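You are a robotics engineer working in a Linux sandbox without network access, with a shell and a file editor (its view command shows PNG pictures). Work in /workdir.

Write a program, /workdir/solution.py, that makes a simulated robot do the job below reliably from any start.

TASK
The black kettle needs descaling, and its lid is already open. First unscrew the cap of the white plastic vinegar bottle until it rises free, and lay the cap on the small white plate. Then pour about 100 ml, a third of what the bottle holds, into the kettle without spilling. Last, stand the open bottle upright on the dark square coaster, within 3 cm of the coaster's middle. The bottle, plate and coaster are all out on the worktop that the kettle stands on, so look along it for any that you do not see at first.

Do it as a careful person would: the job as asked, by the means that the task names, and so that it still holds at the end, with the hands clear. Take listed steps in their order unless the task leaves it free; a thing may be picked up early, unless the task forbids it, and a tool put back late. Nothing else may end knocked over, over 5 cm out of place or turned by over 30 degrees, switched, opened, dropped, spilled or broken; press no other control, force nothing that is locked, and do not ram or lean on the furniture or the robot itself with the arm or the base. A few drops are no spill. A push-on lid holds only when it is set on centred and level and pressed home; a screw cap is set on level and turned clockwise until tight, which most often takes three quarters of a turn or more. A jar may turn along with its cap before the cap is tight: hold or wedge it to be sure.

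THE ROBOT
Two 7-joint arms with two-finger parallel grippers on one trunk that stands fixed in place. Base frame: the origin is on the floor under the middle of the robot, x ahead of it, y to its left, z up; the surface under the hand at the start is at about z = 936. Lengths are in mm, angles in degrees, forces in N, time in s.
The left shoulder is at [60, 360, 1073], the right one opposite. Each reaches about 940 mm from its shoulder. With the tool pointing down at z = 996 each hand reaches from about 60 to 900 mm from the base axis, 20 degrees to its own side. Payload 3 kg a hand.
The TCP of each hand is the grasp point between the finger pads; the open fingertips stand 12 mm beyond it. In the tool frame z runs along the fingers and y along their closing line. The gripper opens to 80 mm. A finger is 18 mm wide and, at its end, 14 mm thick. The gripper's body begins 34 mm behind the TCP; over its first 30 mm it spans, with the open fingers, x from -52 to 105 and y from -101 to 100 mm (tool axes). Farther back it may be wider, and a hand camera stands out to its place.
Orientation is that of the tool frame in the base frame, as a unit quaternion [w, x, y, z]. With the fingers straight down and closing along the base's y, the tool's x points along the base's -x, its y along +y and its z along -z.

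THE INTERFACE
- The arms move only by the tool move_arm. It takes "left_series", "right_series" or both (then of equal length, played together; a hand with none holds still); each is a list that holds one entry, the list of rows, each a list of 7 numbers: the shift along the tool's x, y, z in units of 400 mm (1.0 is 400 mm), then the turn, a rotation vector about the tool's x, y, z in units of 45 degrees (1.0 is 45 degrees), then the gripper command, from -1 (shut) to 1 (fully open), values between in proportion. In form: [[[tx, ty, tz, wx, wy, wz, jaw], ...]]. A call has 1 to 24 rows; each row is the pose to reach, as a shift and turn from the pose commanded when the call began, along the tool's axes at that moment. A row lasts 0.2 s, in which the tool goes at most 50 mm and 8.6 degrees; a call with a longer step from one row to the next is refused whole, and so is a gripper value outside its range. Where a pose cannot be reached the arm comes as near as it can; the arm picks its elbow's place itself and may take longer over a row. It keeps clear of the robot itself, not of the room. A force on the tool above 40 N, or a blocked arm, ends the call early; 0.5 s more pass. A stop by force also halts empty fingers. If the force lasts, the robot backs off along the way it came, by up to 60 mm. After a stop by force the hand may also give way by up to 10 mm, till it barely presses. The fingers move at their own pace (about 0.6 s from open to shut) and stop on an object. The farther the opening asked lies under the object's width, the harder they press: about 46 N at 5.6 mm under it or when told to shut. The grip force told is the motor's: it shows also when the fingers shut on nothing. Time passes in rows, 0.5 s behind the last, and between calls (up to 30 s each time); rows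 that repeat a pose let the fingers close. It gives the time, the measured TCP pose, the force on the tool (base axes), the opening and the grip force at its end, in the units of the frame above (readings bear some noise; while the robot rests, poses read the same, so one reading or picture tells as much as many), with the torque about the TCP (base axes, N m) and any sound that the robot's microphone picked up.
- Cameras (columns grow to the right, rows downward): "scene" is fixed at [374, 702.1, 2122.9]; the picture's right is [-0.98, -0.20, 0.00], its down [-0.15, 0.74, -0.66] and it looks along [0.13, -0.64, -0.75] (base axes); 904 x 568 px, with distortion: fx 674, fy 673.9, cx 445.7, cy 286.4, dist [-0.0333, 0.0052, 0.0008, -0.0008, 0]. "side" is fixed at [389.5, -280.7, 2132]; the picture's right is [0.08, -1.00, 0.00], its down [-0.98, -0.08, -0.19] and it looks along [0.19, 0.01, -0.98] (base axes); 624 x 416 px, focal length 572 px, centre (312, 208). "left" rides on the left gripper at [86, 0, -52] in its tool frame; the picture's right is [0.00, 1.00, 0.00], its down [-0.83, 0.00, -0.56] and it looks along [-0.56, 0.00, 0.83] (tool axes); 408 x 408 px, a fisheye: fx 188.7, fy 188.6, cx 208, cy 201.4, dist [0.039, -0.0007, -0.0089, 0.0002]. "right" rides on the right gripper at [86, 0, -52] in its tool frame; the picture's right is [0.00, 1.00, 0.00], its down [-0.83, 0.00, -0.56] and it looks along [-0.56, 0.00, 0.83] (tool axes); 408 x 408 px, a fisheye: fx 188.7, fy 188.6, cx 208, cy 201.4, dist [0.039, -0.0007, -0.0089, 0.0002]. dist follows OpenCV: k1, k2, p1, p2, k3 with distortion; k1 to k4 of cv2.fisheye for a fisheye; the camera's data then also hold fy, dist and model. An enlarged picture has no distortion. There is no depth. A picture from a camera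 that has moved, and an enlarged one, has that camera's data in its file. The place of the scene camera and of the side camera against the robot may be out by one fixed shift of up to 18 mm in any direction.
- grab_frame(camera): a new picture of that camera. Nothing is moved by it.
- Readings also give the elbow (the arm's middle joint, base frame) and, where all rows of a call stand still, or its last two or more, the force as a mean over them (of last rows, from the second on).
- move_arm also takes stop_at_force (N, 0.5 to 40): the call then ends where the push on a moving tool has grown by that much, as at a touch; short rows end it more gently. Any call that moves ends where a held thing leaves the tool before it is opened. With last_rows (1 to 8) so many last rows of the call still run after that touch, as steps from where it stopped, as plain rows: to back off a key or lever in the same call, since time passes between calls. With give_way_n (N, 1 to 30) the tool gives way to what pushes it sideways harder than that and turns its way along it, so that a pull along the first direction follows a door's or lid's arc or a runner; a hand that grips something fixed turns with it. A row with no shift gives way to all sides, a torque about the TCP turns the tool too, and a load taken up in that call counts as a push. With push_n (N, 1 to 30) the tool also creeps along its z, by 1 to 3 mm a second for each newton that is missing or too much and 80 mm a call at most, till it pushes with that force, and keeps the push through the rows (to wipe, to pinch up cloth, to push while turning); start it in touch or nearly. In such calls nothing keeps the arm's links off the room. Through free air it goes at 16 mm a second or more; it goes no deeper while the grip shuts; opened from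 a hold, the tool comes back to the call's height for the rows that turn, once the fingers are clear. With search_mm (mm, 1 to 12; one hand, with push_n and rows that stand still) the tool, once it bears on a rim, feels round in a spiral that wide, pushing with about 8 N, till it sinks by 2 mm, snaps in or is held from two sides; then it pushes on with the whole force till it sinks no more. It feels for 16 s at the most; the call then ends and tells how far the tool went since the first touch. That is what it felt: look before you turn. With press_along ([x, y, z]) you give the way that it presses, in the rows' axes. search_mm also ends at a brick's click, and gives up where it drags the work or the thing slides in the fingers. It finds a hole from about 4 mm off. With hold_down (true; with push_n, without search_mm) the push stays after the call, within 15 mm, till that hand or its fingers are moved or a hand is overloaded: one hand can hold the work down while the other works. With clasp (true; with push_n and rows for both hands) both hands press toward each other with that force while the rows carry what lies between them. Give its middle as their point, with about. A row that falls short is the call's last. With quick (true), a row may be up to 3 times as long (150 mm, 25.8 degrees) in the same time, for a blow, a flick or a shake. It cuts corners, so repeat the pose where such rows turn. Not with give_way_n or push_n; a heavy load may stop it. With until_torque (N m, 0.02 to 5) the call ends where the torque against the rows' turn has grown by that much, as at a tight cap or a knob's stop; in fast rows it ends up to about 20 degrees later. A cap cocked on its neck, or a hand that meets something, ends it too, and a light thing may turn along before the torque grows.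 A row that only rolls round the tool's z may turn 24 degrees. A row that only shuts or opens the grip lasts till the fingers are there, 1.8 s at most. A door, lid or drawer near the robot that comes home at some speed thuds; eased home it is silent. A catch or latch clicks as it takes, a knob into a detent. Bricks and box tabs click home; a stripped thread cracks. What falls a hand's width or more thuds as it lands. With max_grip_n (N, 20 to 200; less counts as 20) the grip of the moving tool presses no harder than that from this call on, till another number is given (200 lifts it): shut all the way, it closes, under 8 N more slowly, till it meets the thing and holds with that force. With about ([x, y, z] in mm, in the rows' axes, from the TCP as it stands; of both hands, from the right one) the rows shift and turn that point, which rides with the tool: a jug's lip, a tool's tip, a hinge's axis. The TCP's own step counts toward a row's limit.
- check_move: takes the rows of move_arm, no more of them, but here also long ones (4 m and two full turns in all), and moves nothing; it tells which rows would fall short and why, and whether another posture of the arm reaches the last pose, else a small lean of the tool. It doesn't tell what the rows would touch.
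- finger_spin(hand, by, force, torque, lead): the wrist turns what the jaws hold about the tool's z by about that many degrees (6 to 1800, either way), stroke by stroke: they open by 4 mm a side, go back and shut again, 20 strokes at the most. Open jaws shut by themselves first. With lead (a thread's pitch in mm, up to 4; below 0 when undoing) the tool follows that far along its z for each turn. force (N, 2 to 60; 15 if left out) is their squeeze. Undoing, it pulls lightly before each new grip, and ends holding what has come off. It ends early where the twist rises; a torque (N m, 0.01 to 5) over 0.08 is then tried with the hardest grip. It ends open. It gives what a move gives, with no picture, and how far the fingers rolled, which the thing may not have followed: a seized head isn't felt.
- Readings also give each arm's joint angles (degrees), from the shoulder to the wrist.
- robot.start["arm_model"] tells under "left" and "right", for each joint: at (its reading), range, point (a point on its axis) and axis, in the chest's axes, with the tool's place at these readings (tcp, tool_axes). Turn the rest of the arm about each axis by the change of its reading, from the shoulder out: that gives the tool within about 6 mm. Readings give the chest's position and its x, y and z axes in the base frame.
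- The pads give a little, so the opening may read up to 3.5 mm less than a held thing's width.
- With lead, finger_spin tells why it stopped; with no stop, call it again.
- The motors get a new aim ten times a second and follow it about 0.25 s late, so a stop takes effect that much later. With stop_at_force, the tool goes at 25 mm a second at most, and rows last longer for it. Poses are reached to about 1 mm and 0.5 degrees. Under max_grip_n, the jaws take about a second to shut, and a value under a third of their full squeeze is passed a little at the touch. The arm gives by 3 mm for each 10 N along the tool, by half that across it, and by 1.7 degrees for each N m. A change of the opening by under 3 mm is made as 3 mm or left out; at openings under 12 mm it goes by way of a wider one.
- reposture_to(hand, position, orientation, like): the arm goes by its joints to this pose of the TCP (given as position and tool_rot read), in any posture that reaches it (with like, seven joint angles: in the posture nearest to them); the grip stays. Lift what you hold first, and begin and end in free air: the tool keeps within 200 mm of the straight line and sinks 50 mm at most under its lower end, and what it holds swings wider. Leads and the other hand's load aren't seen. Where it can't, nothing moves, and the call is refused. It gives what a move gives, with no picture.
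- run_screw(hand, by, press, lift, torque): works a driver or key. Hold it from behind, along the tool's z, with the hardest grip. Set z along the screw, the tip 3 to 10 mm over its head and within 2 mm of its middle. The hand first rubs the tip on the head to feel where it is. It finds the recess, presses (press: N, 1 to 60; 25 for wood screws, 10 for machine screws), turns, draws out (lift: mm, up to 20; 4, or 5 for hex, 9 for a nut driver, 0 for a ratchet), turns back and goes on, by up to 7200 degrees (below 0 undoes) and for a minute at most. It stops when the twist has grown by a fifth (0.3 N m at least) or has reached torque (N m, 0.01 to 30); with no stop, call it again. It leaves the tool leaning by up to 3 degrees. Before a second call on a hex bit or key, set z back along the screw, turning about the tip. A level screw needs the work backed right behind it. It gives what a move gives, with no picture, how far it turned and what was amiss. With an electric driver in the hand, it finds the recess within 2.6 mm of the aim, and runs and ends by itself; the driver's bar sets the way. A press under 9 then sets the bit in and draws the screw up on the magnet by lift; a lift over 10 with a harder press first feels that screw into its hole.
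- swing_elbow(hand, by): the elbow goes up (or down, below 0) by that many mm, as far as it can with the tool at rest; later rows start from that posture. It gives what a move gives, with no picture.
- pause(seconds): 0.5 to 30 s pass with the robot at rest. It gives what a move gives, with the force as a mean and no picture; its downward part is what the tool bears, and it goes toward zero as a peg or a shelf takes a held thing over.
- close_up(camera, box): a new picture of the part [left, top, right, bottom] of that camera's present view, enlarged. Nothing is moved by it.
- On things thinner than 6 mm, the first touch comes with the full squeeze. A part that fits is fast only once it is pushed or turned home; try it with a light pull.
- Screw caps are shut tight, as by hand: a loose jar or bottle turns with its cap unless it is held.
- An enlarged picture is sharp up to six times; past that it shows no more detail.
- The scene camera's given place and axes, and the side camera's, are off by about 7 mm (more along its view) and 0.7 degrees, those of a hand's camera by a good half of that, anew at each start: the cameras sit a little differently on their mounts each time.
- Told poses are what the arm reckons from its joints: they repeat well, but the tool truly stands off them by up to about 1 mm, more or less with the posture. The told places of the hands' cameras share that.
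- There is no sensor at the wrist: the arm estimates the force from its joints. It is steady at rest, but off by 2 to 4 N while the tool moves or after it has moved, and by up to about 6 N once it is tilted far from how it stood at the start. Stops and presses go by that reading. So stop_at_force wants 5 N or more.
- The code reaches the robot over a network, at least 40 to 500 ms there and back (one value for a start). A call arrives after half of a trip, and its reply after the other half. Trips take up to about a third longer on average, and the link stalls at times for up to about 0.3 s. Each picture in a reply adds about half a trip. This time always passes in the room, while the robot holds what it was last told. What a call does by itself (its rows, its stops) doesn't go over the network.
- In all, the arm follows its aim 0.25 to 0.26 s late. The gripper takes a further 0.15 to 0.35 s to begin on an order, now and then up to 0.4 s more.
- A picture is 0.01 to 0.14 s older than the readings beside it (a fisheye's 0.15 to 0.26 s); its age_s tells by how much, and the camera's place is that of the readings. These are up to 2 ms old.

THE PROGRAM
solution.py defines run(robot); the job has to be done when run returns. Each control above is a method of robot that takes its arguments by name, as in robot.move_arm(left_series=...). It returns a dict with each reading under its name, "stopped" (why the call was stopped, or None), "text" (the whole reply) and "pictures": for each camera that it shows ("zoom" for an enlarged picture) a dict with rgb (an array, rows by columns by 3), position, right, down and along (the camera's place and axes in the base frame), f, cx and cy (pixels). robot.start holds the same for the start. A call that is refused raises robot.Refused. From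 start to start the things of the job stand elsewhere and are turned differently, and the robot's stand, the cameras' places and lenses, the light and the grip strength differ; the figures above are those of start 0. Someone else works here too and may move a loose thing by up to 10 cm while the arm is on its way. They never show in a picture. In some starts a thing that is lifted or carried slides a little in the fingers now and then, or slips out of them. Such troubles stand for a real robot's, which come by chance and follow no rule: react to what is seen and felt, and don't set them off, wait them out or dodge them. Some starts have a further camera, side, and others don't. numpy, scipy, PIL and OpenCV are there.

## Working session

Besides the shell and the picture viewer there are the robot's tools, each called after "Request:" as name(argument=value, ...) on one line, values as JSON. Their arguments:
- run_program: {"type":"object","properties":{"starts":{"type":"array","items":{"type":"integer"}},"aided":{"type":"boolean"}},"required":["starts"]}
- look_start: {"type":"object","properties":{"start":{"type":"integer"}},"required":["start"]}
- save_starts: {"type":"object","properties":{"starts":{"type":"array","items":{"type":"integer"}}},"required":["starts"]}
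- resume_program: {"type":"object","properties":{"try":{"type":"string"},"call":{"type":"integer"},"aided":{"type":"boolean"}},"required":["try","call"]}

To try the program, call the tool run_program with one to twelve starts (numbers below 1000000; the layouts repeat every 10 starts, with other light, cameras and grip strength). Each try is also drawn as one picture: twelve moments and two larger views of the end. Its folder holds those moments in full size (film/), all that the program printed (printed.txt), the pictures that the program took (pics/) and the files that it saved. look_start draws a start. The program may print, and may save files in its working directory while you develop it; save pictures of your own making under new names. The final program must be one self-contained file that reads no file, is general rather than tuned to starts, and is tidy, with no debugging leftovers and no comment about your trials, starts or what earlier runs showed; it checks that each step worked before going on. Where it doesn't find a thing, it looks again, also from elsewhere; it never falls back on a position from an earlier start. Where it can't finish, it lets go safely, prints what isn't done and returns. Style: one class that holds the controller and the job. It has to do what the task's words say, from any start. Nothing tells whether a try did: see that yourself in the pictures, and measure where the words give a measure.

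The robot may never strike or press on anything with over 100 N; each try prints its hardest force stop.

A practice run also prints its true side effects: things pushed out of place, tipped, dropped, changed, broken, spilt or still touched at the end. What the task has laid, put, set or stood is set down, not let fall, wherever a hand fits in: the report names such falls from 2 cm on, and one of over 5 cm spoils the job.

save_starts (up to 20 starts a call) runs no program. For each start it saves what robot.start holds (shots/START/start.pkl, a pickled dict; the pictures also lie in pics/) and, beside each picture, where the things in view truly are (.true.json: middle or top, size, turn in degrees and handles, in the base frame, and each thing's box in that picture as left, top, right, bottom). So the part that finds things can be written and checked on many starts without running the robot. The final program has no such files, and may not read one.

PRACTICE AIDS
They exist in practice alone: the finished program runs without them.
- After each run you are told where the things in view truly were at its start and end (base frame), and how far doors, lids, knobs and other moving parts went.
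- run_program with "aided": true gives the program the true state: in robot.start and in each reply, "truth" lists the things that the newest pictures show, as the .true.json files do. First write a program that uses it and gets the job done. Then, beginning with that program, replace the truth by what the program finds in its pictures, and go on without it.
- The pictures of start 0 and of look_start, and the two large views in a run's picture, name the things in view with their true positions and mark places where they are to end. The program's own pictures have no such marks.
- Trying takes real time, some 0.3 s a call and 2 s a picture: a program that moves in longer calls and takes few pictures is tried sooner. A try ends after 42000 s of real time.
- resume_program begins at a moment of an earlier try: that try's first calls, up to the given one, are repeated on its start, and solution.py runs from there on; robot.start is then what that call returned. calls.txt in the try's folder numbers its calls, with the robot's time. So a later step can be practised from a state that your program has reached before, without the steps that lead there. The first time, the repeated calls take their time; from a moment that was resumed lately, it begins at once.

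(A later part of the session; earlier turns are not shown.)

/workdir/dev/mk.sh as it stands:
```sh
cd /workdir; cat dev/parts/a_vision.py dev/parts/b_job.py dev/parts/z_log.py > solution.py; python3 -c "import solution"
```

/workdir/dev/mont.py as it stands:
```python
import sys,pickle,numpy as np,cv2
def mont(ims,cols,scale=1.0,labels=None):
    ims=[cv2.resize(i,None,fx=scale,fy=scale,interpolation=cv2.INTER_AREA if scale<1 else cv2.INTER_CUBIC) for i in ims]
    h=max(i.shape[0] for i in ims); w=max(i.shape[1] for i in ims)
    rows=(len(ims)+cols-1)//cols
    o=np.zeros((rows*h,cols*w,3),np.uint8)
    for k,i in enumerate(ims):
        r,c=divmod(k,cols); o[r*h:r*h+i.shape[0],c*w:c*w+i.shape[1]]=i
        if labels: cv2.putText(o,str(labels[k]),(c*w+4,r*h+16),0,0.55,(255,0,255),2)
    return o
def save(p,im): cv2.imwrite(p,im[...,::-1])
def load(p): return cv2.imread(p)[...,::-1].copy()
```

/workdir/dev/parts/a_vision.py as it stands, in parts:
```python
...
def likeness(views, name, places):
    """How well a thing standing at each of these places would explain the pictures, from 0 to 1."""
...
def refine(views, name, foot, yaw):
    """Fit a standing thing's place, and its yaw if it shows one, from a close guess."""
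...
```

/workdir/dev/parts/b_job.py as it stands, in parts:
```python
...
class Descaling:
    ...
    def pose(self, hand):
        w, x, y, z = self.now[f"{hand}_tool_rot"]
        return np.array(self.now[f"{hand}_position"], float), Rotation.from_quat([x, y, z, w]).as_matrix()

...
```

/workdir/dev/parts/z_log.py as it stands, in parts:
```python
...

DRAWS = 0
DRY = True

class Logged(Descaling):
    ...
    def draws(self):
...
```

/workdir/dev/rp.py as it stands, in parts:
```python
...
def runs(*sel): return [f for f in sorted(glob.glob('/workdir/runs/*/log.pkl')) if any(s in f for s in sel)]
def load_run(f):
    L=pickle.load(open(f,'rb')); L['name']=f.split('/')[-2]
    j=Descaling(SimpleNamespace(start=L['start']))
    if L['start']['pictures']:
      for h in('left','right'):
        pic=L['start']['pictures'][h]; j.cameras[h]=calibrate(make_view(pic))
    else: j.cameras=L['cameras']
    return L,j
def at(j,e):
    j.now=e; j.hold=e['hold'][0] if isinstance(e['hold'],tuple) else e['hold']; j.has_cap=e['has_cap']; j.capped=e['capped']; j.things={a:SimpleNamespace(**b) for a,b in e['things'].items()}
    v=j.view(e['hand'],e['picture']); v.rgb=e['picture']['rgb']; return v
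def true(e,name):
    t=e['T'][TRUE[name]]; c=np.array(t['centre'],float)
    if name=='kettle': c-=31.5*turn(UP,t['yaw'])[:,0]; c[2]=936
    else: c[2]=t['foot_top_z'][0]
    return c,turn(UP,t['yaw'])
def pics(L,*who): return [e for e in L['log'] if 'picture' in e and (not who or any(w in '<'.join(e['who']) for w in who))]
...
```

```bash
cd /workdir; cut -c1-190 runs/012_start20/log.txt; echo; cut -c1-190 runs/012_start23/log.txt | tail -75
```

```text
     spot kettle [ 848.2 -491.1  936. ] yaw -101 score 0.98 sup 0.56 err [ 3.1 -0.6]
     spot bottle [ 600.4 -187.6  936. ] yaw 0 score 1.00 sup 0.75 err [3.4 1.4]
     spot plate [538.3 141.5 936. ] yaw 0 score 0.90 sup 0.79 err [1.3 0.5]
     spot coaster [659.4 -62.7 936. ] yaw 13 score 0.87 sup 0.70 err [3.4 0.3]
1 3.1 glide<move<park_left<survey l [ 379.5  250.1 1330. ] F[ 0.   0.3 -0.9] w80.1/0  
2 6.1 survey r [ 469.8 -219.5 1250.4] F[-0.9  0.3  0.6] w80.1/0  
3 8.5 glide<move<close_in<take_bottle<shift_bottle<unscrew r [ 528.3 -124.2 1199.6] F[-0.6 -0.3  0.7] w80.1/0  
4 8.5 view<stays<close_in<take_bottle<shift_bottle<unscrew r [ 528.3 -124.2 1199.6] F[-0.6 -0.3  0.7] w80.1/0  
      refine bottle [ 597.4 -187.4  936. ] 0 0.84 err [0.4 1.6]
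5 11.4 glide<move<close_in<take_bottle<shift_bottle<unscrew r [ 525.7 -124.1 1097.8] F[-1.2 -0.9 -0.2] w80.1/0  
6 11.4 view<stays<close_in<take_bottle<shift_bottle<unscrew r [ 525.7 -124.1 1097.8] F[-1.2 -0.9 -0.2] w80.1/0  
      refine bottle [ 597.  -187.6  936. ] 0 0.79 err [-0.   1.4]
7 14.2 glide<move<close_in<take_bottle<shift_bottle<unscrew r [ 525.3 -123.7 1008. ] F[-0.2 -1.1 -0.4] w80.1/0  
8 14.2 view<stays<close_in<take_bottle<shift_bottle<unscrew r [ 525.3 -123.7 1008. ] F[-0.2 -1.1 -0.4] w80.1/0  
      refine bottle [ 597.3 -187.6  936. ] 0 0.68 err [0.3 1.4]
9 16.6 glide<move<close_in<take_bottle<shift_bottle<unscrew r [ 559.2 -154.8 1008. ] F[-1.4 -0.6 -0.7] w80.1/0  
10 16.6 view<stays<close_in<take_bottle<shift_bottle<unscrew r [ 559.2 -154.8 1008. ] F[-1.4 -0.6 -0.7] w80.1/0  
      refine bottle [ 596.8 -187.6  936. ] 0 0.81 err [-0.2  1.4]
11 19.1 glide<move<close_in<take_bottle<shift_bottle<unscrew r [ 591.8 -182.8 1007.5] F[-1.2 -0.3  0.8] w80.1/0  
12 21.4 grip<take_bottle<shift_bottle<unscrew r [ 591.6 -182.8 1007.7] F[-1.2 -1.   1.8] w68.9/43  
13 23.6 glide<move<carry<lift_bottle<shift_bottle<unscrew r [ 591.5 -183.  1043. ] F[-0.9 -0.2 -2.4] w68.9/43 B [22.   0.9  8. ] t0/0  
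14 23.6 measure_hold<keeps_hold<lift_bottle<shift_bottle<unscrew r [ 591.5 -183.  1043. ] F[-0.9 -0.2 -2.4] w68.9/43 B [22.   0.9  8. ] t0/0  
      hold [ 0.4  0.2 -1.6] 0.79
15 26.8 glide<move<carry<set_down<shift_bottle<unscrew r [ 549.9 -147.1 1043.7] F[-0.8 -0.2 -2.8] w68.9/44 B [22.3  0.9  8.4] t0/0  
16 26.8 measure_hold<set_down<shift_bottle<unscrew r [ 549.9 -147.1 1043.7] F[-0.8 -0.2 -2.8] w68.9/44 B [22.3  0.9  8.4] t0/0  
      hold [ 0.5  0.2 -1.5] 0.85
17 33.1 lower_to_touch<set_down<shift_bottle<unscrew r [ 550.8 -147.6 1008. ] F[-0.9 -0.6 -3. ] w68.9/43 B [22.   1.   7.4] t0/0 STOP stopped in row 20 (right hand): the force on the tool ch
18 33.1 measure_hold<keeps_hold<unscrew r [ 550.8 -147.6 1008. ] F[-0.9 -0.6 -3. ] w68.9/43 B [22.   0.4  8.2] t0/0  
      hold [ 1.4  0.2 -0.4] 0.81
19 38.4 glide<move<unscrew l [ 556.1 -151.5 1199. ] F[ 0.4  0.6 -1.2] w80.1/0 B [22.2  1.   7.5] t0/0  
20 38.4 view<unscrew l [ 556.1 -151.5 1199. ] F[ 0.4  0.6 -1.2] w80.1/0 B [22.2  0.3  8.3] t0/0  
      refine bottle [ 557.1 -154.7  936. ] 0 0.62 err [ 0.1 -1.7]
21 40.8 grip<unscrew l [ 556.2 -151.7 1198.7] F[ 0.   0.9 -0.5] w56.0/0 B [22.2  0.4  8.2] t0/0  
22 43.1 glide<move<unscrew l [ 557.4 -154.8 1124.4] F[0.4 1.4 0.4] w56.0/0 B [22.2  0.4  8.2] t0/0  
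23 45.3 grip<unscrew l [ 557.5 -154.8 1124.3] F[0.  1.  0.9] w34.4/44 B [22.2  0.4  8.2] t0/0  
24 67.7 unscrew l [ 555.2 -154.  1133.3] F[-0.1  0.3 -1.3] w34.2/43 B [22.1  1.   7.7] t0/0 STOP it has come off its thread and is still held 
25 69.9 unscrew l [ 555.5 -153.7 1150.9] F[ 0.4  1.4 -0.8] w34.2/44 B [22.1  1.   7.7] t0/0  
26 71.6 glide<move<rise<unscrew l [ 555.  -154.  1199.8] F[-0.2  0.3 -0.6] w34.2/44 B [22.1  1.1  7.7] t0/0 C [-0.8  0.6  5.8] t0  
27 74.8 glide<move<hover_left<lay_cap l [ 537.2  142.  1200. ] F[-1.  -0.1 -0.2] w34.2/44 B [22.1  1.   7.8] t0/0 C [-0.8  0.   5. ] t0  
28 74.8 view<stays<hover_left<lay_cap l [ 537.2  142.  1200. ] F[-1.  -0.1 -0.2] w34.2/44 B [22.1  1.   7.8] t0/0 C [-0.8  0.   5. ] t0  
      refine plate [537.6 141.5 936. ] 0 0.88 err [0.6 0.5]
29 77.5 glide<move<hover_left<lay_cap l [ 537.2  141.5 1065.6] F[ 0.2  1.  -0.1] w34.2/44 B [22.1  1.1  7.7] t0/0 C [-0.8 -0.5  5.6] t0  
30 77.5 view<stays<hover_left<lay_cap l [ 537.2  141.5 1065.6] F[ 0.2  1.  -0.1] w34.2/44 B [22.1  1.1  7.7] t0/0 C [-0.8 -0.5  4.6] t0  
      refine plate [537.6 141.3 936. ] 0 0.83 err [0.6 0.3]
31 80.0 glide<move<hover_left<lay_cap l [538.1 141.8 986.4] F[ 0.4 -0.5 -1.2] w34.2/44 B [22.1  1.   7.7] t0/0 C [-0.9  0.2  5.4] t1  
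32 80.0 view<stays<hover_left<lay_cap l [538.1 141.8 986.4] F[ 0.4 -0.5 -1.2] w34.2/44 B [22.1  1.   7.7] t0/0 C [-0.9  0.2  5.4] t0  
      refine plate [537.3 141.2 936. ] 0 0.79 err [0.3 0.2]
33 82.3 glide<move<lay_cap l [536.6 141.6 968.6] F[ 0.7  0.9 -1.3] w34.2/44 B [22.1  1.1  7.7] t0/0 C [-0.4  0.3  5.6] t0  
34 85.0 lower_to_touch<lay_cap l [537.2 141.5 957.4] F[-0.1  0.4 -1. ] w34.2/44 B [22.1  1.1  7.7] t0/0 C [-0.8 -0.6  5.4] t0 STOP stopped in row 9 (left hand): the force on the tool changed
35 86.8 grip<lay_cap l [537.2 141.4 957.3] F[-0.4 -0.3 -0.3] w56.3/0 MOVED cap [538.0, 141.0, 952.0]->[538.0, 138.0, 952.0] tilt 0 B [22.1  1.1  7.7] t0/0  
36 88.7 glide<move<rise<lay_cap l [ 537.1  141.3 1025.8] F[ 0.1  1.2 -1.3] w56.3/0 B [22.1  1.1  7.7] t0/0  
37 88.7 view<lay_cap l [ 537.1  141.3 1025.8] F[ 0.1  1.2 -1.3] w56.3/0 B [22.1  1.1  7.7] t0/0  
      refine cap [539.1 137.9 944. ] 0 0.75 err [ 1.1 -0.1]
38 91.1 grip<lay_cap l [ 537.2  141.3 1025.9] F[ 0.2  1.3 -1.3] w80.1/0 B [22.1  1.   7.7] t0/0  
39 93.8 glide<move<rise<clear_left<park_left<lay_cap l [ 537.3  141.9 1200.9] F[ 0.4  0.1 -0.9] w80.1/0 B [22.1  1.   7.7] t0/0  
40 96.5 glide<move<park_left<lay_cap l [ 380.4  250.  1328.8] F[ 0.3 -0.1 -0.8] w80.1/0 B [22.2  1.1  7.7] t0/0  
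41 98.7 glide<move<carry<lift_bottle<pour r [ 550.3 -146.5 1044.8] F[ 0.3 -0.8 -3.7] w68.9/44 B [22.2  0.9  7.9] t0/0  
42 98.7 measure_hold<keeps_hold<lift_bottle<pour r [ 550.3 -146.5 1044.8] F[ 0.3 -0.8 -3.7] w68.9/44 B [22.2  0.9  7.9] t0/0  
      hold [ 0.3  0.2 -1.5] 0.89
43 103.5 glide<move<carry<stage<stage<pour r [ 557.9 -357.5 1108.1] F[-1.6 -0.5 -0.4] w68.9/44 B [21.9  1.1  8.5] t0/0  
44 103.5 measure_hold<keeps_hold<pour r [ 557.9 -357.5 1108.1] F[-1.6 -0.5 -0.4] w68.9/44 B [21.9  1.1  8.5] t0/0  
      hold [-0.1  0.1 -1.6] 0.89
45 103.5 view<stays<pour r [ 557.9 -357.5 1108.1] F[-1.6 -0.5 -0.4] w68.9/44 B [21.9  1.1  8.5] t0/0  
      refine kettle [ 843.5 -487.   936. ] -103 0.62 err [-1.6  3.6]
46 108.1 glide<move<pour r [ 633.7 -439.6 1181.5] F[-1.  -0.4 -1.3] w68.9/43 B [22.5  0.5  8.5] t0/0  
47 113.9 glide<tip<pour r [ 705.8 -449.4 1170.1] F[-0.8 -0.4 -1.6] w68.9/44 B [22.5 -1.1  8.7] t64/64  
48 113.9 measure_hold<pour r [ 705.8 -449.4 1170.1] F[-0.8 -0.4 -1.6] w68.9/44 B [22.4 -1.1  7.7] t64/64  
      hold [ 0.2  0.2 -1.5] 0.9
49 121.0 glide<tip<meter<pour r [ 633.6 -438.1 1183.1] F[-0.4 -0.5 -2. ] w68.9/44 B [21.9  0.6  8.1] t1/0  
50 121.0 measure_hold<pour r [ 633.6 -438.1 1183.1] F[-0.4 -0.5 -2. ] w68.9/44 B [22.9  0.6  8.1] t1/0  
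      hold [ 0.2  0.1 -1.6] 0.89
51 124.9 glide<move<carry<stage<stage<pour r [ 552.3 -353.2 1108.3] F[-0.5 -0.9 -1.2] w68.9/44 B [21.7  0.3  7.8] t0/0  
52 128.6 glide<move<carry<stand_on_coaster r [ 626.5 -190.3 1053.5] F[-1.   0.  -3.1] w68.9/44 B [22.5  0.6  7.9] t0/1  
53 128.6 measure_hold<stand_on_coaster r [ 626.5 -190.3 1053.5] F[-1.   0.  -3.1] w68.9/44 B [22.5  1.5  8.4] t0/1  
      hold [-0.6  0.3 -2.4] 0.89
54 128.6 view<stays<stand_on_coaster l [ 380.7  249.8 1328.8] F[-0.6  0.8 -1.2] w80.1/0 B [21.5  1.4  8.4] t0/1  
      refine coaster [661.5 -61.1 936. ] 14 0.74 err [5.5 1.9]
55 133.2 glide<move<carry<set_down<stand_on_coaster r [ 659.1  -59.9 1043.1] F[-1.2  0.3 -2.9] w68.9/44 B [21.9  1.1  7.9] t0/0  
56 133.2 measure_hold<set_down<stand_on_coaster r [ 659.1  -59.9 1043.1] F[-1.2  0.3 -2.9] w68.9/44 B [21.9  1.1  7.9] t0/0  
      hold [-0.1  0.3 -2.1] 0.9
57 138.8 lower_to_touch<set_down<stand_on_coaster r [ 660.3  -60.2 1014.3] F[-1.3 -0.8 -0.9] w68.9/44 B [21.7  0.9  7.6] t0/0 STOP stopped in row 17 (right hand): the force on the tool chang
58 140.6 grip<release_bottle<stand_on_coaster r [ 659.2  -60.2 1014.2] F[-1.3 -0.6 -0.1] w79.8/0  
59 143.1 glide<move<release_bottle<stand_on_coaster r [ 580.7  -27.1 1017.3] F[ 0.9 -0.2 -1.2] w79.8/0  
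60 146.0 glide<move<rise<release_bottle<stand_on_coaster r [ 580.6  -26.5 1199.3] F[-1.4 -0.1 -1.2] w79.8/0  
61 146.0 view<stays<stand_on_coaster l [ 380.7  249.8 1328.7] F[ 0.5 -0.2 -0.9] w80.1/0  
      refine coaster [660.9 -62.7 936. ] 13 0.88 err [4.9 0.3]
62 146.0 view<stays<stand_on_coaster r [ 580.6  -26.5 1199.3] F[-1.4 -0.1 -1.2] w79.8/0  
      refine bottle [665.9 -61.9 942. ] 0 0.78 err [-1.1  2.1]

23 39.0 glide<move<close_in<take_bottle<shift_bottle<unscrew r [ 354.2 -127.7 1199.8] F[2.4 2.5 0.1] w80.0/0  
24 39.0 view<stays<close_in<take_bottle<shift_bottle<unscrew r [ 354.2 -127.7 1199.8] F[2.4 2.5 0.1] w80.0/0  
      refine bottle [ 431. -206.  936.] 0 0.88 err [0. 3.]
25 41.7 glide<move<close_in<take_bottle<shift_bottle<unscrew r [ 364.3 -137.9 1097.9] F[0.8 3.7 0.8] w80.0/0  
26 41.7 view<stays<close_in<take_bottle<shift_bottle<unscrew r [ 364.3 -137.9 1097.9] F[0.8 3.7 0.8] w80.0/0  
      refine bottle [ 430.6 -206.7  936. ] 0 0.79 err [-0.4  2.3]
27 44.2 glide<move<close_in<take_bottle<shift_bottle<unscrew r [ 362.9 -138.5 1008.1] F[1.3 3.6 0.8] w80.0/0  
28 44.2 view<stays<close_in<take_bottle<shift_bottle<unscrew r [ 362.9 -138.5 1008.1] F[1.3 3.6 0.8] w80.0/0  
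      refine bottle [ 430.8 -207.8  936. ] 0 0.73 err [-0.2  1.2]
29 46.3 glide<move<close_in<take_bottle<shift_bottle<unscrew r [ 395.1 -171.3 1008.5] F[1.4 3.3 0.1] w80.0/0  
30 46.3 view<stays<close_in<take_bottle<shift_bottle<unscrew r [ 395.1 -171.3 1008.5] F[1.4 3.3 0.1] w80.0/0  
      refine bottle [ 430.3 -207.7  936. ] 0 0.77 err [-0.7  1.3]
31 48.7 glide<move<close_in<take_bottle<shift_bottle<unscrew r [ 426.6 -203.  1007.6] F[0.9 3.7 0.2] w80.0/0  
32 50.8 grip<take_bottle<shift_bottle<unscrew r [ 426.6 -202.9 1007.6] F[0.6 3.4 0.3] w68.2/38  
33 50.8 measure_hold<keeps_hold<unscrew r [ 426.6 -202.9 1007.6] F[0.6 3.4 0.3] w68.2/38 B [22.4  1.2  7.5] t0/0  
      hold [-0.1  0.7 -1.7] 0.83
34 56.0 glide<move<unscrew l [ 431.3 -210.  1199. ] F[ 1.3 -1.   0.2] w80.0/0 B [22.4  1.   7.5] t0/0  
35 56.0 view<unscrew l [ 431.3 -210.  1199. ] F[ 1.3 -1.   0.2] w80.0/0 B [22.4  1.   7.5] t0/0  
      refine bottle [ 430.5 -210.2  936. ] 0 0.68 err [-0.5 -1.2]
36 58.1 grip<unscrew l [ 431.5 -210.  1198.7] F[ 1.4 -1.2 -0.3] w56.0/0 B [22.4  1.1  7.5] t0/0  
37 60.3 glide<move<unscrew l [ 431.4 -210.5 1124.5] F[ 0.6  0.1 -0.6] w56.0/0 B [22.4  1.1  7.5] t0/0  
38 62.0 grip<unscrew l [ 431.5 -210.7 1124.6] F[ 1.7  0.5 -1. ] w34.6/38 B [22.4  1.1  7.5] t0/0  
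39 84.1 unscrew l [ 430.5 -208.5 1132.4] F[-0.5 -0.8 -0.7] w34.6/38 B [22.4  0.7  7.1] t0/0 STOP it has come off its thread and is still held 
40 86.1 unscrew l [ 430.5 -208.7 1150.1] F[ 0.1  0.1 -0.6] w34.6/38 B [22.4  0.6  7.1] t0/0  
41 87.8 glide<move<rise<unscrew l [ 430.9 -208.4 1200.6] F[ 0.7 -0.8 -0.9] w34.6/38 B [22.4  0.6  7.1] t0/0 C [ 0.3 -0.5  4.6] t0  
42 90.8 glide<move<hover_left<lay_cap l [ 423.2  106.6 1199.4] F[-0.1 -0.4 -1.2] w34.6/38 B [22.4  0.7  7.1] t0/0 C [0.2 0.4 4.4] t0  
43 90.8 view<stays<hover_left<lay_cap l [ 423.2  106.6 1199.4] F[-0.1 -0.4 -1.2] w34.6/38 B [22.4  0.7  7.1] t0/0 C [ 0.2 -0.6  4.4] t0  
      refine plate [423.4 108.4 936. ] 0 0.84 err [ 1.4 -0.6]
44 93.2 glide<move<hover_left<lay_cap l [ 422.2  108.3 1066.4] F[ 0.3 -1.  -3.3] w34.6/38 B [22.5  0.7  7.1] t0/0 C [ 0.2 -0.3  4.4] t0  
45 93.2 view<stays<hover_left<lay_cap l [ 422.2  108.3 1066.4] F[ 0.3 -1.  -3.3] w34.6/38 B [22.5  0.7  7.1] t0/0 C [ 0.2 -0.3  4.4] t0  
      refine plate [422.3 108.7 936. ] 0 0.71 err [ 0.3 -0.3]
46 95.6 glide<move<hover_left<lay_cap l [422.  109.  985.4] F[-0.4 -0.3 -1.2] w34.6/38 B [22.4  0.7  7.1] t0/0 C [0.  0.  4.4] t0  
47 95.6 view<stays<hover_left<lay_cap l [422.  109.  985.4] F[-0.4 -0.3 -1.2] w34.6/38 B [22.4  0.7  7.1] t0/0 C [0.  0.  4.4] t0  
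      refine plate [421.8 109.  936. ] 0 0.72 err [-0.2 -0. ]
48 97.7 glide<move<lay_cap l [422.5 108.9 970. ] F[-1.5 -0.1 -0.7] w34.6/38 B [22.4  0.6  7.1] t0/0 C [0.5 0.1 5. ] t0  
49 100.3 lower_to_touch<lay_cap l [422.  108.8 956.7] F[-1.4 -1.  -1.8] w34.6/38 B [22.5  0.6  7.1] t0/0 C [0.  0.2 4.7] t0 STOP stopped in row 9 (left hand): the force on the tool changed b
50 102.0 grip<lay_cap l [422.  108.9 956.7] F[-1.5 -0.8 -2.1] w56.6/0 B [22.5  0.6  7.1] t0/0  
51 103.8 glide<move<rise<lay_cap l [ 422.3  108.3 1026.3] F[1.3 0.1 0.8] w56.6/0 B [22.5  0.7  7.1] t0/0  
52 103.8 view<lay_cap l [ 422.3  108.3 1026.3] F[1.3 0.1 0.8] w56.6/0 B [22.5  0.7  7.1] t0/0  
      refine cap [422.2 108.6 944. ] 0 0.64 err [ 0.2 -0.4]
53 106.0 grip<lay_cap l [ 422.4  108.1 1026.1] F[1.3 0.1 0.8] w80.0/0 B [22.5  0.7  7.1] t0/0  
54 108.6 glide<move<rise<clear_left<park_left<lay_cap l [ 422.4  108.4 1199.4] F[-2.  -1.6 -0.8] w80.0/0 B [22.5  0.6  7.2] t0/0  
55 111.0 glide<move<park_left<lay_cap l [ 380.3  249.9 1330.8] F[-1.1 -1.8 -1.2] w80.0/0 B [22.5  0.7  7.1] t0/0  
56 113.0 glide<move<carry<lift_bottle<pour r [ 426.8 -202.4 1043.5] F[ 2.2  2.2 -4. ] w67.8/37 B [22.5  0.4  7.7] t0/1  
57 113.0 measure_hold<keeps_hold<lift_bottle<pour r [ 426.8 -202.4 1043.5] F[ 2.2  2.2 -4. ] w67.8/37 B [22.5  0.4  7.7] t0/1  
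      hold [ 0.3  0.7 -1.4] 0.86
58 117.8 glide<move<carry<stage<stage<pour r [ 509.2 -409.5 1108. ] F[ 3.5  3.1 -2.8] w68.8/37 B [20.   1.3  7.4] t3/1  
59 117.8 measure_hold<keeps_hold<pour r [ 509.2 -409.5 1108. ] F[ 3.5  3.1 -2.8] w68.8/37 B [20.   1.3  7.4] t3/1  
      hold [ 2.3  3.7 -1.7] 0.9
60 117.8 view<stays<pour r [ 509.2 -409.5 1108. ] F[ 3.5  3.1 -2.8] w68.8/37 B [20.   1.3  7.4] t3/1  
      refine kettle [ 793.8 -536.6  936. ] -104 0.58 err [-1.4  3. ]
61 121.9 glide<move<pour r [ 583.2 -486.8 1183.9] F[ 3.4  5.2 -2.4] w68.8/37 B [20.1  1.3  8.2] t1/4  
62 127.5 glide<tip<pour r [ 657.5 -498.5 1171.5] F[ 4.4  4.2 -3.4] w68.8/37 B [19.8  1.1  7.9] t65/68  
63 127.5 measure_hold<pour r [ 657.5 -498.5 1171.5] F[ 4.4  4.2 -3.4] w68.8/37 B [19.8  1.1  7.9] t65/68  
      hold [ 2.3  3.8 -1.8] 0.91
64 134.2 glide<tip<meter<pour r [ 583.  -486.2 1184.1] F[ 3.1  3.1 -3.1] w67.5/32 B [20.9  0.8  9.7] t3/4  
65 134.2 measure_hold<pour r [ 583.  -486.2 1184.1] F[ 3.1  3.1 -3.1] w67.5/32 B [20.9  0.8  9.7] t3/4  
      hold [ 1.6  1.3 -2.6] 0.87
66 138.0 glide<move<carry<stage<stage<pour r [ 503.  -404.7 1109.7] F[ 2.   4.5 -2. ] w67.5/32 B [21.3  0.7  9.3] t1/1  
67 141.0 glide<move<carry<stand_on_coaster r [ 491.2 -249.2 1054.7] F[ 1.4  2.4 -3.4] w67.5/32 B [12.3  1.  10.3] t1/1  
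68 141.0 measure_hold<stand_on_coaster r [ 491.2 -249.2 1054.7] F[ 1.4  2.4 -3.4] w67.5/32 B [12.3  1.  10.3] t1/1  
      hold [12.   1.1  1.1] 0.81
69 141.0 view<stays<stand_on_coaster l [ 380.5  249.4 1330.4] F[-0.8 -0.9 -1.9] w80.0/0 B [12.3  1.  10.3] t1/1  
      refine coaster [ 524.1 -121.3  936. ] 44 0.71 err [ 4.1 -2.3]
70 145.2 glide<move<carry<set_down<stand_on_coaster r [ 517.5 -116.4 1053.9] F[ 1.2  1.6 -3.6] w67.5/32 B [12.   0.2 10.3] t2/1  
71 145.2 measure_hold<set_down<stand_on_coaster r [ 517.5 -116.4 1053.9] F[ 1.2  1.6 -3.6] w67.5/32 B [12.   1.  10.8] t2/1  
      hold [10.3  0.2 -2.9] 0.78
72 150.6 lower_to_touch<set_down<stand_on_coaster r [ 517.4 -117.5 1024.2] F[ 1.1  2.1 -0.2] w67.5/32 B [12.7  0.8 10.9] t2/1 STOP stopped in row 17 (right hand): the force on the tool chang
73 152.0 grip<release_bottle<stand_on_coaster r [ 517.4 -117.4 1024.3] F[1.6 2.3 1.9] w80.0/0 MOVED bottle [526.0, -124.0, 1037.0]->[524.0, -127.0, 1036.0] tilt 0  
74 154.4 glide<move<release_bottle<stand_on_coaster r [ 447.1  -68.9 1026.3] F[ 1.7  1.5 -0.4] w80.0/0  
75 157.0 glide<move<rise<release_bottle<stand_on_coaster r [ 447.1  -69.8 1200.8] F[ 1.8  1.8 -1. ] w80.0/0  
76 157.0 view<stays<stand_on_coaster l [ 380.4  249.4 1330.4] F[-1.9 -0.8 -1. ] w80.0/0  
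      refine coaster [ 524.  -122.7  936. ] 44 1.0 err [ 4.  -3.7]
77 157.0 view<stays<stand_on_coaster r [ 447.1  -69.8 1200.8] F[ 1.8  1.8 -1. ] w80.0/0  
      refine bottle [ 523.  -124.3  942. ] 0 0.75 err [-1.   2.7]
```

```bash
cd /workdir; sed -i 's/^DRAWS = 0/DRAWS = 80/; s/^DRY = True/DRY = False/' dev/parts/z_log.py; sh dev/mk.sh; grep -n "^DRAWS\|^DRY" solution.py
```

```text
886:DRAWS = 80
887:DRY = False
```

Request:
run_program(starts=[20], aided=true)

```text
start 20: the program ran to its end; ended at 510 s after 237 calls; force stops 0; side effects: none; picture: runs/013_start20/film.png
truly, at the start (base frame, mm): white vinegar bottle middle [597.0, -189.0, 1030.0], turned -43.0 degrees; used plate middle [537.0, 141.0, 944.0], turned -121.0 degrees; electric kettle middle [837.0, -521.0, 1050.0], turned -105.0 degrees; slate coaster middle [656.0, -63.0, 939.0], turned -77.0 degrees; lid middle [597.0, -189.0, 1119.0], turned -43.0 degrees; kettle lid middle [831.0, -542.0, 1208.0], turned to 82.0 degrees (shut 0.0, open 82.0)
truly, at the end (base frame, mm): white vinegar bottle middle [663.0, -64.0, 1036.0], turned -25.0 degrees; used plate middle [537.0, 141.0, 944.0], turned -121.0 degrees; electric kettle middle [837.0, -521.0, 1050.0], turned -105.0 degrees; slate coaster middle [656.0, -63.0, 939.0], turned -77.0 degrees; lid middle [537.0, 141.0, 952.0], turned -153.0 degrees; dryer water tank middle [504.0, -88.0, 774.0], turned -90.0 degrees
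truly, parts that move: kettle lid turns from 0 (shut) to 82 (open) degrees: 82 at the start, 81.8 to 82 on the way, 81.8 at the end; tumble dryer programme dial turns from 0 (shut) to 300 (open) degrees: -0 at the start, -0 to -0 on the way, -0 at the end; kettle switch turns from 0 (shut) to 14 (open) degrees: 0 at the start, 0 to 0 on the way, 0 at the end; washing machine programme dial turns from 0 (shut) to 315 (open) degrees: -0 at the start, -0 to -0 on the way, -0 at the end
Poured about 98 ml.
Done.
```

```bash
cd /workdir; grep -n -A60 "DRAWS" runs/013_start20/log.txt | cut -c1-250 | head -64
```

```text
61:     DRAWS -0.66 -0.739 -1.508 0.303 -0.028 0.454 sd 0.62 0.59 0.6 0.07 0.05 0.08 corr 0.26 [17.8, 7.7, 8.7, 126.0, -77.2, 104.8, -44.9]
62-44 274.0 measure_hold<keeps_hold<pour r [ 558.4 -355.8 1108.3] F[-0.7 -0.9 -0.9] w68.9/43 B [21.7  0.4  7.3] t1/0  
63-      hold [-0.2 -0.1 -0.8] 0.9
64-45 274.0 view<stays<pour r [ 558.4 -355.8 1108.3] F[-0.7 -0.9 -0.9] w68.9/43 B [21.7  0.4  7.3] t1/0  
65-      refine kettle [ 842.8 -486.4  936. ] -103 0.6 err [-2.3  4.2]
66-46 278.4 glide<move<pour r [ 632.3 -440.3 1181.2] F[-0.8  0.  -2.5] w68.9/44 B [21.8  1.2  7. ] t0/0  
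67-47 284.1 glide<tip<pour r [ 705.2 -449.7 1170.5] F[-1.1 -0.4 -1.8] w68.9/44 B [22.3 -0.3  7.4] t64/64  
68-48 284.1 measure_hold<pour r [ 705.2 -449.7 1170.5] F[-1.1 -0.4 -1.8] w68.9/44 B [22.3 -0.3  7.4] t64/64  
69-      hold [ 0.1  0.  -0.9] 0.93
70-49 287.6 glide<tip<meter<meter<pour r [ 713.9 -452.1 1177.1] F[-0.5  0.3 -2. ] w68.9/44 B [22.5 -0.5  6.7] t81/81  
71-50 288.7 weigh<meter<meter<pour r [ 714.  -451.9 1176.9] F[-0.5  0.2 -2.1] w68.9/44 B [22.3 -1.3  6.9] t81/81 M [-0.54, 0.25, -2.17] T [0.27, -0.08, 0.44]  
72-51 289.8 weigh<meter<meter<pour r [ 714.  -451.9 1176.8] F[-0.6  0.2 -2.2] w68.9/44 B [22.3 -1.2  6.9] t81/81 M [-0.52, 0.28, -2.18] T [0.26, -0.07, 0.45]  
73-      meter 289.2 81.0 total 0.66 guess [233.1   3.7] most 252.46
74-52 291.4 glide<tip<meter<meter<pour r [ 713.8 -451.5 1180.7] F[-0.6 -0.3 -1.4] w68.9/44 B [21.5 -1.   7.4] t84/84  
75-53 292.4 weigh<meter<meter<pour r [ 714.  -451.5 1181.2] F[-0.5 -0.4 -1.6] w68.9/44 B [22.4 -0.6  7.3] t84/84 M [-0.5, -0.34, -1.43] T [0.32, -0.01, 0.46]  
76-54 293.6 weigh<meter<meter<pour r [ 714.  -451.4 1181.2] F[-0.4 -0.4 -1.4] w68.9/44 B [22.4 -0.6  7.4] t84/84 M [-0.48, -0.32, -1.43] T [0.33, -0.01, 0.45]  
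77-      meter 293.0 84.0 total 1.03 guess [203.9   3.7] most 222.89
78-55 295.1 glide<tip<meter<meter<pour r [ 712.9 -451.7 1184.2] F[-1.1  0.2 -1.5] w68.9/44 B [22.4 -0.4  7.1] t87/87  
79-56 296.2 weigh<meter<meter<pour r [ 712.9 -451.7 1184.2] F[-1.   0.2 -1.4] w68.9/43 B [22.4 -0.4  7.1] t87/87 M [-1.0, 0.2, -1.38] T [0.26, 0.03, 0.44]  
80-57 297.4 weigh<meter<meter<pour r [ 712.9 -451.7 1184.3] F[-1.   0.2 -1.3] w68.9/44 B [22.4 -0.5  7.1] t87/87 M [-0.99, 0.23, -1.26] T [0.26, 0.03, 0.44]  
81-      meter 296.8 87.0 total 37.46 guess [253.9   3.7] most 227.83
82-58 298.5 weigh<meter<meter<pour r [ 712.9 -451.7 1184.3] F[-0.9  0.1 -1.3] w68.9/44 B [22.4 -0.5  7.1] t87/87 M [-0.98, 0.24, -1.17] T [0.25, 0.03, 0.43]  
83-      meter 297.9 87.0 total 46.67 guess [260.4   3.7] most 221.58
84-59 299.6 weigh<meter<meter<pour r [ 712.9 -451.7 1184.3] F[-0.9  0.2 -1. ] w68.9/43 B [22.4 -0.5  7.1] t87/87 M [-1.0, 0.21, -1.12] T [0.27, 0.03, 0.43]  
85-      meter 299.0 87.0 total 50.28 guess [260.1   3.7] most 216.37
86-60 301.1 glide<tip<meter<meter<pour r [ 712.5 -450.6 1188.4] F[-0.1 -0.3 -1.8] w68.9/44 B [21.8 -0.4  7.3] t90/90  
87-61 302.2 weigh<meter<meter<pour r [ 712.6 -450.6 1188.4] F[-0.1 -0.4 -1.5] w68.9/44 B [21.7 -0.5  7.3] t90/90 M [-0.02, -0.43, -1.58] T [0.17, -0.01, 0.38]  
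88-62 303.4 weigh<meter<meter<pour r [ 712.6 -450.6 1188.4] F[ 0.  -0.6 -1.3] w68.9/43 B [21.7 -0.5  7.3] t90/90 M [-0.03, -0.44, -1.46] T [0.18, -0.02, 0.37]  
89-      meter 302.8 89.61 total 91.31 guess [260.1   3.7] most 177.64
90-63 309.1 glide<tip<meter<meter<pour r [ 668.1 -445.3 1174.5] F[-0.5 -1.7 -0.3] w68.9/43 B [21.7 -0.9  7.6] t42/42  
91-64 313.2 glide<tip<meter<meter<pour r [ 632.2 -439.6 1181.5] F[-0.9 -0.8 -0.8] w68.6/43 B [21.5  0.1  7.5] t0/0  
92-65 313.2 measure_hold<pour r [ 632.2 -439.6 1181.5] F[-0.9 -0.8 -0.8] w68.6/43 B [21.5  0.1  7.5] t0/0  
93-      hold [ 0.5 -0.  -0.8] 0.95
94-66 317.0 glide<move<carry<stage<stage<pour r [ 552.4 -351.1 1109.1] F[-0.3 -0.7 -0.7] w68.6/43 B [21.9  0.2  6.9] t0/0  
95:     DRAWS -0.717 -0.776 -0.553 0.296 -0.025 0.499 sd 0.53 0.57 0.5 0.07 0.06 0.07 corr 0.24 [18.0, 7.1, 9.2, 126.5, -76.4, 105.3, -44.7]
96-67 491.1 glide<move<carry<stand_on_coaster r [ 625.5 -190.1 1053.2] F[-0.7 -0.5 -1.8] w68.6/43 B [21.8  1.2  7.3] t0/0  
97-68 491.1 measure_hold<stand_on_coaster r [ 625.5 -190.1 1053.2] F[-0.7 -0.5 -1.8] w68.6/43 B [21.8  0.3  6.7] t0/0  
98-      hold [-0.3 -0.  -1.2] 0.93
99-69 491.1 view<stays<stand_on_coaster l [ 380.6  250.7 1330.2] F[-1.1  0.2 -1.2] w80.1/0 B [21.8  0.3  6.7] t0/0  
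100-      refine coaster [660.8 -62.3 936. ] 14 0.83 err [4.8 0.7]
101-70 495.5 glide<move<carry<set_down<stand_on_coaster r [ 656.7  -60.3 1042.4] F[-0.5  1.  -2.7] w68.6/43 B [21.6  1.4  6.3] t0/0  
102-71 495.5 measure_hold<set_down<stand_on_coaster r [ 656.7  -60.3 1042.4] F[-0.5  1.  -2.7] w68.6/43 B [21.6  1.4  6.3] t0/0  
103-      hold [ 0.1  0.  -1.1] 0.94
104-72 501.0 lower_to_touch<set_down<stand_on_coaster r [ 657.5  -60.4 1014.3] F[-0.4 -0.5 -0.8] w68.6/43 B [21.7  1.2  6.5] t0/0 STOP stopped in row 17 (right hand): the force on the tool changed by as much as was asked; the commanded pose now lies 
105-73 502.7 grip<release_bottle<stand_on_coaster r [ 656.7  -60.5 1014.5] F[-0.7 -0.1 -0.4] w79.8/0  
106-74 505.2 glide<move<release_bottle<stand_on_coaster r [ 578.4  -27.7 1016.9] F[-0.2 -1.  -0.2] w79.8/0  
107-75 508.2 glide<move<rise<release_bottle<stand_on_coaster r [ 578.   -27.1 1199.8] F[-0.5 -0.2 -2.1] w79.8/0  
108-76 508.2 view<stays<stand_on_coaster l [ 380.7  250.8 1330.1] F[-1.5  0.1 -2.5] w80.1/0  
109-      refine coaster [660.  -63.7 936. ] 13 0.83 err [ 4.  -0.7]
110-77 508.2 view<stays<stand_on_coaster r [ 578.   -27.1 1199.8] F[-0.5 -0.2 -2.1] w79.8/0  
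111-      refine bottle [661.9 -62.6 942. ] 0 0.72 err [-1.1  1.4]
```

View /workdir/runs/013_start20/film.png

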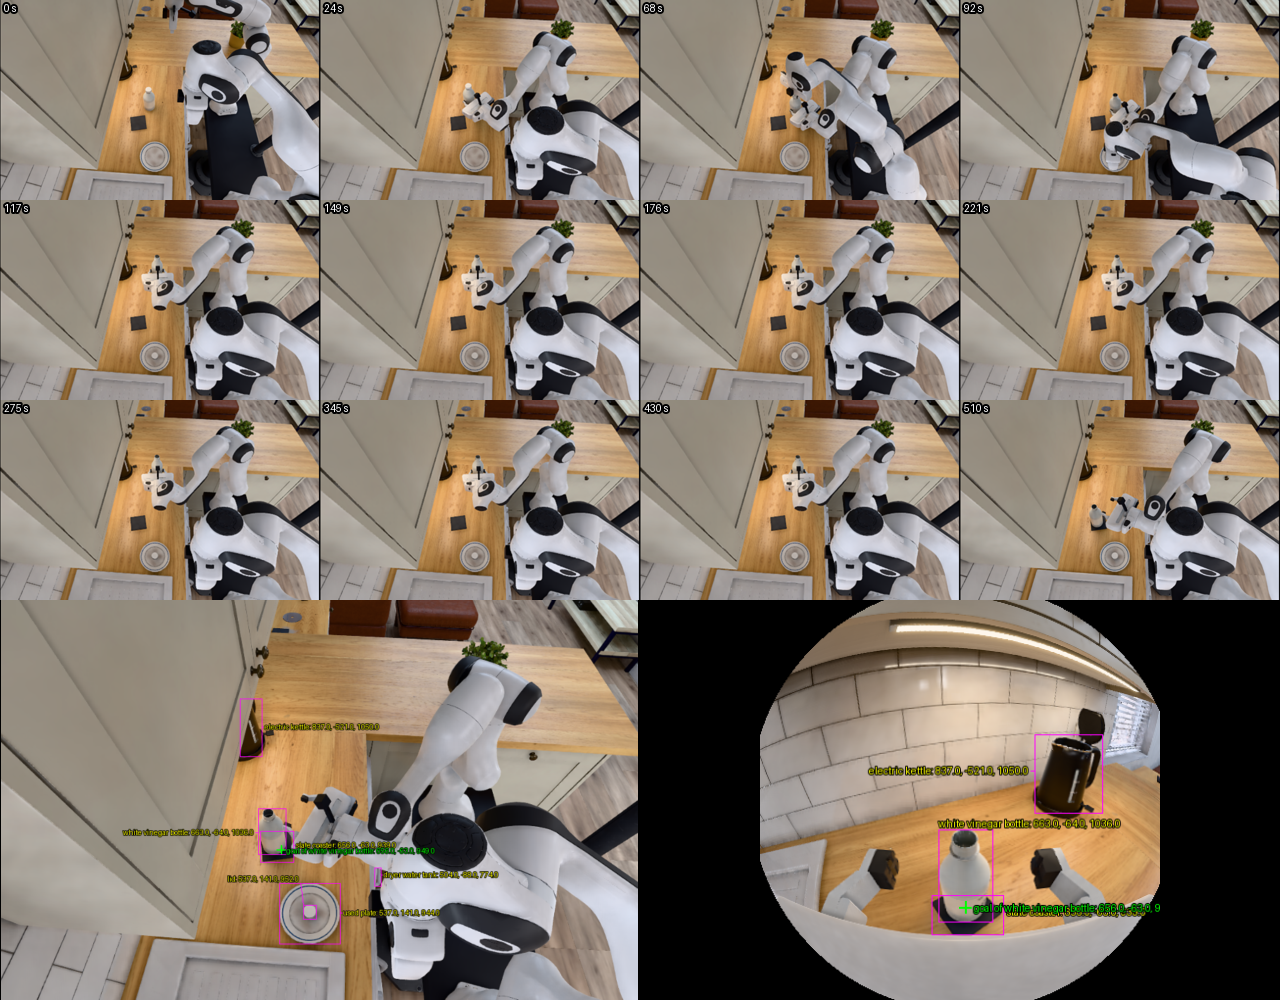

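```bash
cd /workdir
sed -i 's/^DRAWS = 80/DRAWS = 0/' dev/parts/z_log.py; sh dev/mk.sh
ls -l --time-style=full-iso runs/013_start20 runs/013_start20/film runs/013_start20/pics | cut -c25-120 | head -70
```

```text
     4874 1970-01-01 00:00:00.000000000 +0000 calls.txt
     4096 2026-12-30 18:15:03.442449500 +0000 film
  1415310 1970-01-01 00:00:00.000000000 +0000 film.png
 12301095 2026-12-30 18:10:09.134438743 +0000 log.pkl
    11856 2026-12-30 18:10:09.137291090 +0000 log.txt
     4096 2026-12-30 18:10:09.087013353 +0000 pics
       26 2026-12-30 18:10:09.126438743 +0000 printed.txt
    46777 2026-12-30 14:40:19.285470274 +0000 solution.py



 292163 1970-01-01 00:00:00.000000000 +0000 00_0s.png
 288377 1970-01-01 00:00:00.000000000 +0000 01_24s.png
 291807 1970-01-01 00:00:00.000000000 +0000 02_68s.png
 283702 1970-01-01 00:00:00.000000000 +0000 03_92s.png
 288413 1970-01-01 00:00:00.000000000 +0000 04_117s.png
 288126 1970-01-01 00:00:00.000000000 +0000 05_149s.png
 288198 1970-01-01 00:00:00.000000000 +0000 06_176s.png
 288277 1970-01-01 00:00:00.000000000 +0000 07_221s.png
 288050 1970-01-01 00:00:00.000000000 +0000 08_275s.png
 288025 1970-01-01 00:00:00.000000000 +0000 09_345s.png
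 288209 1970-01-01 00:00:00.000000000 +0000 10_430s.png
 303352 1970-01-01 00:00:00.000000000 +0000 11_510s.png



    269 1970-01-01 00:00:00.000000000 +0000 000_left.json
 205024 1970-01-01 00:00:00.000000000 +0000 000_left.png
    270 1970-01-01 00:00:00.000000000 +0000 000_right.json
 226438 1970-01-01 00:00:00.000000000 +0000 000_right.png
    274 1970-01-01 00:00:00.000000000 +0000 000_scene.json
 688886 1970-01-01 00:00:00.000000000 +0000 000_scene.png
    196 1970-01-01 00:00:00.000000000 +0000 000_side.json
 329114 1970-01-01 00:00:00.000000000 +0000 000_side.png
    276 1970-01-01 00:00:00.000000000 +0000 005_right.json
 236598 1970-01-01 00:00:00.000000000 +0000 005_right.png
    277 1970-01-01 00:00:00.000000000 +0000 008_right.json
 233687 1970-01-01 00:00:00.000000000 +0000 008_right.png
    277 1970-01-01 00:00:00.000000000 +0000 010_right.json
 225015 1970-01-01 00:00:00.000000000 +0000 010_right.png
    277 1970-01-01 00:00:00.000000000 +0000 013_right.json
 223991 1970-01-01 00:00:00.000000000 +0000 013_right.png
    276 1970-01-01 00:00:00.000000000 +0000 018_right.json
 223659 1970-01-01 00:00:00.000000000 +0000 018_right.png
    278 1970-01-01 00:00:00.000000000 +0000 020_right.json
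 226088 1970-01-01 00:00:00.000000000 +0000 020_right.png
    277 1970-01-01 00:00:00.000000000 +0000 023_right.json
 223931 1970-01-01 00:00:00.000000000 +0000 023_right.png
    272 1970-01-01 00:00:00.000000000 +0000 026_left.json
 208202 1970-01-01 00:00:00.000000000 +0000 026_left.png
    264 1970-01-01 00:00:00.000000000 +0000 037_left.json
 211836 1970-01-01 00:00:00.000000000 +0000 037_left.png
    269 1970-01-01 00:00:00.000000000 +0000 039_left.json
 200974 1970-01-01 00:00:00.000000000 +0000 039_left.png
    268 1970-01-01 00:00:00.000000000 +0000 042_left.json
 195346 1970-01-01 00:00:00.000000000 +0000 042_left.png
    270 1970-01-01 00:00:00.000000000 +0000 048_left.json
 198150 1970-01-01 00:00:00.000000000 +0000 048_left.png
    277 1970-01-01 00:00:00.000000000 +0000 055_right.json
 223787 1970-01-01 00:00:00.000000000 +0000 055_right.png
    275 1970-01-01 00:00:00.000000000 +0000 154_right.json
 230145 1970-01-01 00:00:00.000000000 +0000 154_right.png
    275 1970-01-01 00:00:00.000000000 +0000 155_right.json
 231463 1970-01-01 00:00:00.000000000 +0000 155_right.png
    276 1970-01-01 00:00:00.000000000 +0000 159_right.json
 217141 1970-01-01 00:00:00.000000000 +0000 159_right.png
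    277 1970-01-01 00:00:00.000000000 +0000 178_right.json
 233344 1970-01-01 00:00:00.000000000 +0000 178_right.png
```

```bash
cd /workdir/dev; cat rp.py; cat t4.py
```

```text
"""replay helpers"""
import sys,pickle,glob,importlib,time; sys.path[:0]=['/workdir/dev','/workdir']
from mont import *
src=open('/workdir/dev/parts/a_vision.py').read()+open('/workdir/dev/parts/b_job.py').read()
exec(compile(src,'sol','exec'))
np.set_printoptions(precision=1,suppress=True,linewidth=200)
TRUE = {'kettle': 'electric kettle', 'bottle': 'white vinegar bottle', 'coaster': 'slate coaster', 'plate': 'used plate', 'cap': 'lid'}
def runs(*sel): return [f for f in sorted(glob.glob('/workdir/runs/*/log.pkl')) if any(s in f for s in sel)]
def load_run(f):
    L=pickle.load(open(f,'rb')); L['name']=f.split('/')[-2]
    j=Descaling(SimpleNamespace(start=L['start']))
    if L['start']['pictures']:
      for h in('left','right'):
        pic=L['start']['pictures'][h]; j.cameras[h]=calibrate(make_view(pic))
    else: j.cameras=L['cameras']
    return L,j
def at(j,e):
    j.now=e; j.hold=e['hold'][0] if isinstance(e['hold'],tuple) else e['hold']; j.has_cap=e['has_cap']; j.capped=e['capped']; j.things={a:SimpleNamespace(**b) for a,b in e['things'].items()}
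    v=j.view(e['hand'],e['picture']); v.rgb=e['picture']['rgb']; return v
def true(e,name):
    t=e['T'][TRUE[name]]; c=np.array(t['centre'],float)
    if name=='kettle': c-=31.5*turn(UP,t['yaw'])[:,0]; c[2]=936
    else: c[2]=t['foot_top_z'][0]
    return c,turn(UP,t['yaw'])
def pics(L,*who): return [e for e in L['log'] if 'picture' in e and (not who or any(w in '<'.join(e['who']) for w in who))]
def overlay(v,items,s=2,sp=4,dim=True):
    im=v.rgb.copy()
    if dim: m=np.isnan(v.layers['pale']); im[m]=(im[m]*0.7).astype(np.uint8)
    im=cv2.resize(im,None,fx=s,fy=s,interpolation=cv2.INTER_CUBIC)
    for n,p,R in items:
        P,_=silhouette([q@R.T+p for q in SHAPES[n][1]],v.eye,sp)
        for u in project(v,P): cv2.circle(im,tuple(int(round(a)) for a in (u+.5)*s-.5),1,(255,0,0),-1)
    return im
from rp import *
L,j=load_run(runs(sys.argv[1])[0]); ims=[]; lab=[]
for e in pics(L):
    if e['n'] in map(int,sys.argv[2:]):
        v=at(j,e); it=[(j.shape('bottle'),*true(e,'bottle')),('kettle',*true(e,'kettle')),('coaster',*true(e,'coaster')),('plate',*true(e,'plate'))]
        if not j.capped and not j.has_cap: it.append(('cap',*true(e,'cap')))
        it=[i for i in it if (i[1]-v.eye)@v.axes[:,2]>0]
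        ims.append(overlay(v,it,1.33,5)); lab.append(e['n'])
save('/workdir/view/a.png',mont(ims,3,1,lab))
```

```bash
cd /workdir/dev; python3 t4.py 013_start20 45 48 69; cat > u1.py <<'E'
from rp import *
for f in runs('012_','013_'):
    L,j=load_run(f)
    for e in pics(L):
        if e['who'][:2]==['measure_hold','pour'] and j is not None:
            v=at(j,e); k=j.things['kettle']; c,_=true(e,'kettle')
            tilt=np.degrees(np.arccos(j.pose('right')[1][2,0]))
            out=[]
            for d in ([0,0,0],[30,0,0],[0,30,0],[-40,-40,0],[0,-60,0],[70,70,0]):
                r=refine([v],'kettle',k.foot+d,k.yaw); out.append(f"{r.support:.2f}{(r.foot-c)[:2]} L{likeness([v],'kettle',(k.foot+d)[None])[0]:.2f}")
            print(L['name'],e['n'],round(tilt),*out)
E
python3 u1.py
```

```text
012_start20 48 64 0.58[-1.3 -0.8] L0.18 0.08[33.4 -4.6] L0.03 0.33[-2.2 19. ] L0.03 0.10[-39.2 -23.5] L0.15 0.13[  1.4 -61.9] L0.25 0.00[68.4 73.6] L0.00
012_start20 50 0 0.47[-4.9  3.6] L0.06 0.22[1.1 2.2] L0.00 0.10[-0.5 39.2] L0.04 0.13[-30.3 -33.5] L0.00 0.11[-11.6 -55.6] L0.10 0.22[-39.6 -21.2] L0.00
012_start23 63 68 0.61[-1.1 -0.8] L0.09 0.03[ 37.5 -10.8] L0.00 0.37[-0.8 12.6] L0.05 0.07[-37.6 -33.5] L0.13 0.19[ -2.1 -38.5] L0.21 0.00[68.6 73. ] L0.00
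012_start23 65 4 0.50[-4.5  5. ] L0.00 0.32[-0.2  1.9] L0.00 0.12[-20.7  40.2] L0.00 0.10[-46.3 -34.6] L0.00 0.10[ -7.8 -57.7] L0.00 0.21[-41.9 -18.3] L0.00
013_start20 48 64 0.57[-1.1 -0.2] L0.16 0.05[32.4 -5.3] L0.02 0.32[-2.3 21.2] L0.03 0.08[-38.8 -28.9] L0.16 0.19[  1.8 -59.7] L0.25 0.00[67.7 74.2] L0.00/workdir/dev/u1.py:7: RuntimeWarning: invalid value encountered in arccos
  tilt=np.degrees(np.arccos(j.pose('right')[1][2,0]))
Traceback (most recent call last):
  File "/workdir/dev/u1.py", line 11, in <module>
    print(L['name'],e['n'],round(tilt),*out)
                           ~~~~~^^^^^^
ValueError: cannot convert float NaN to integer
```

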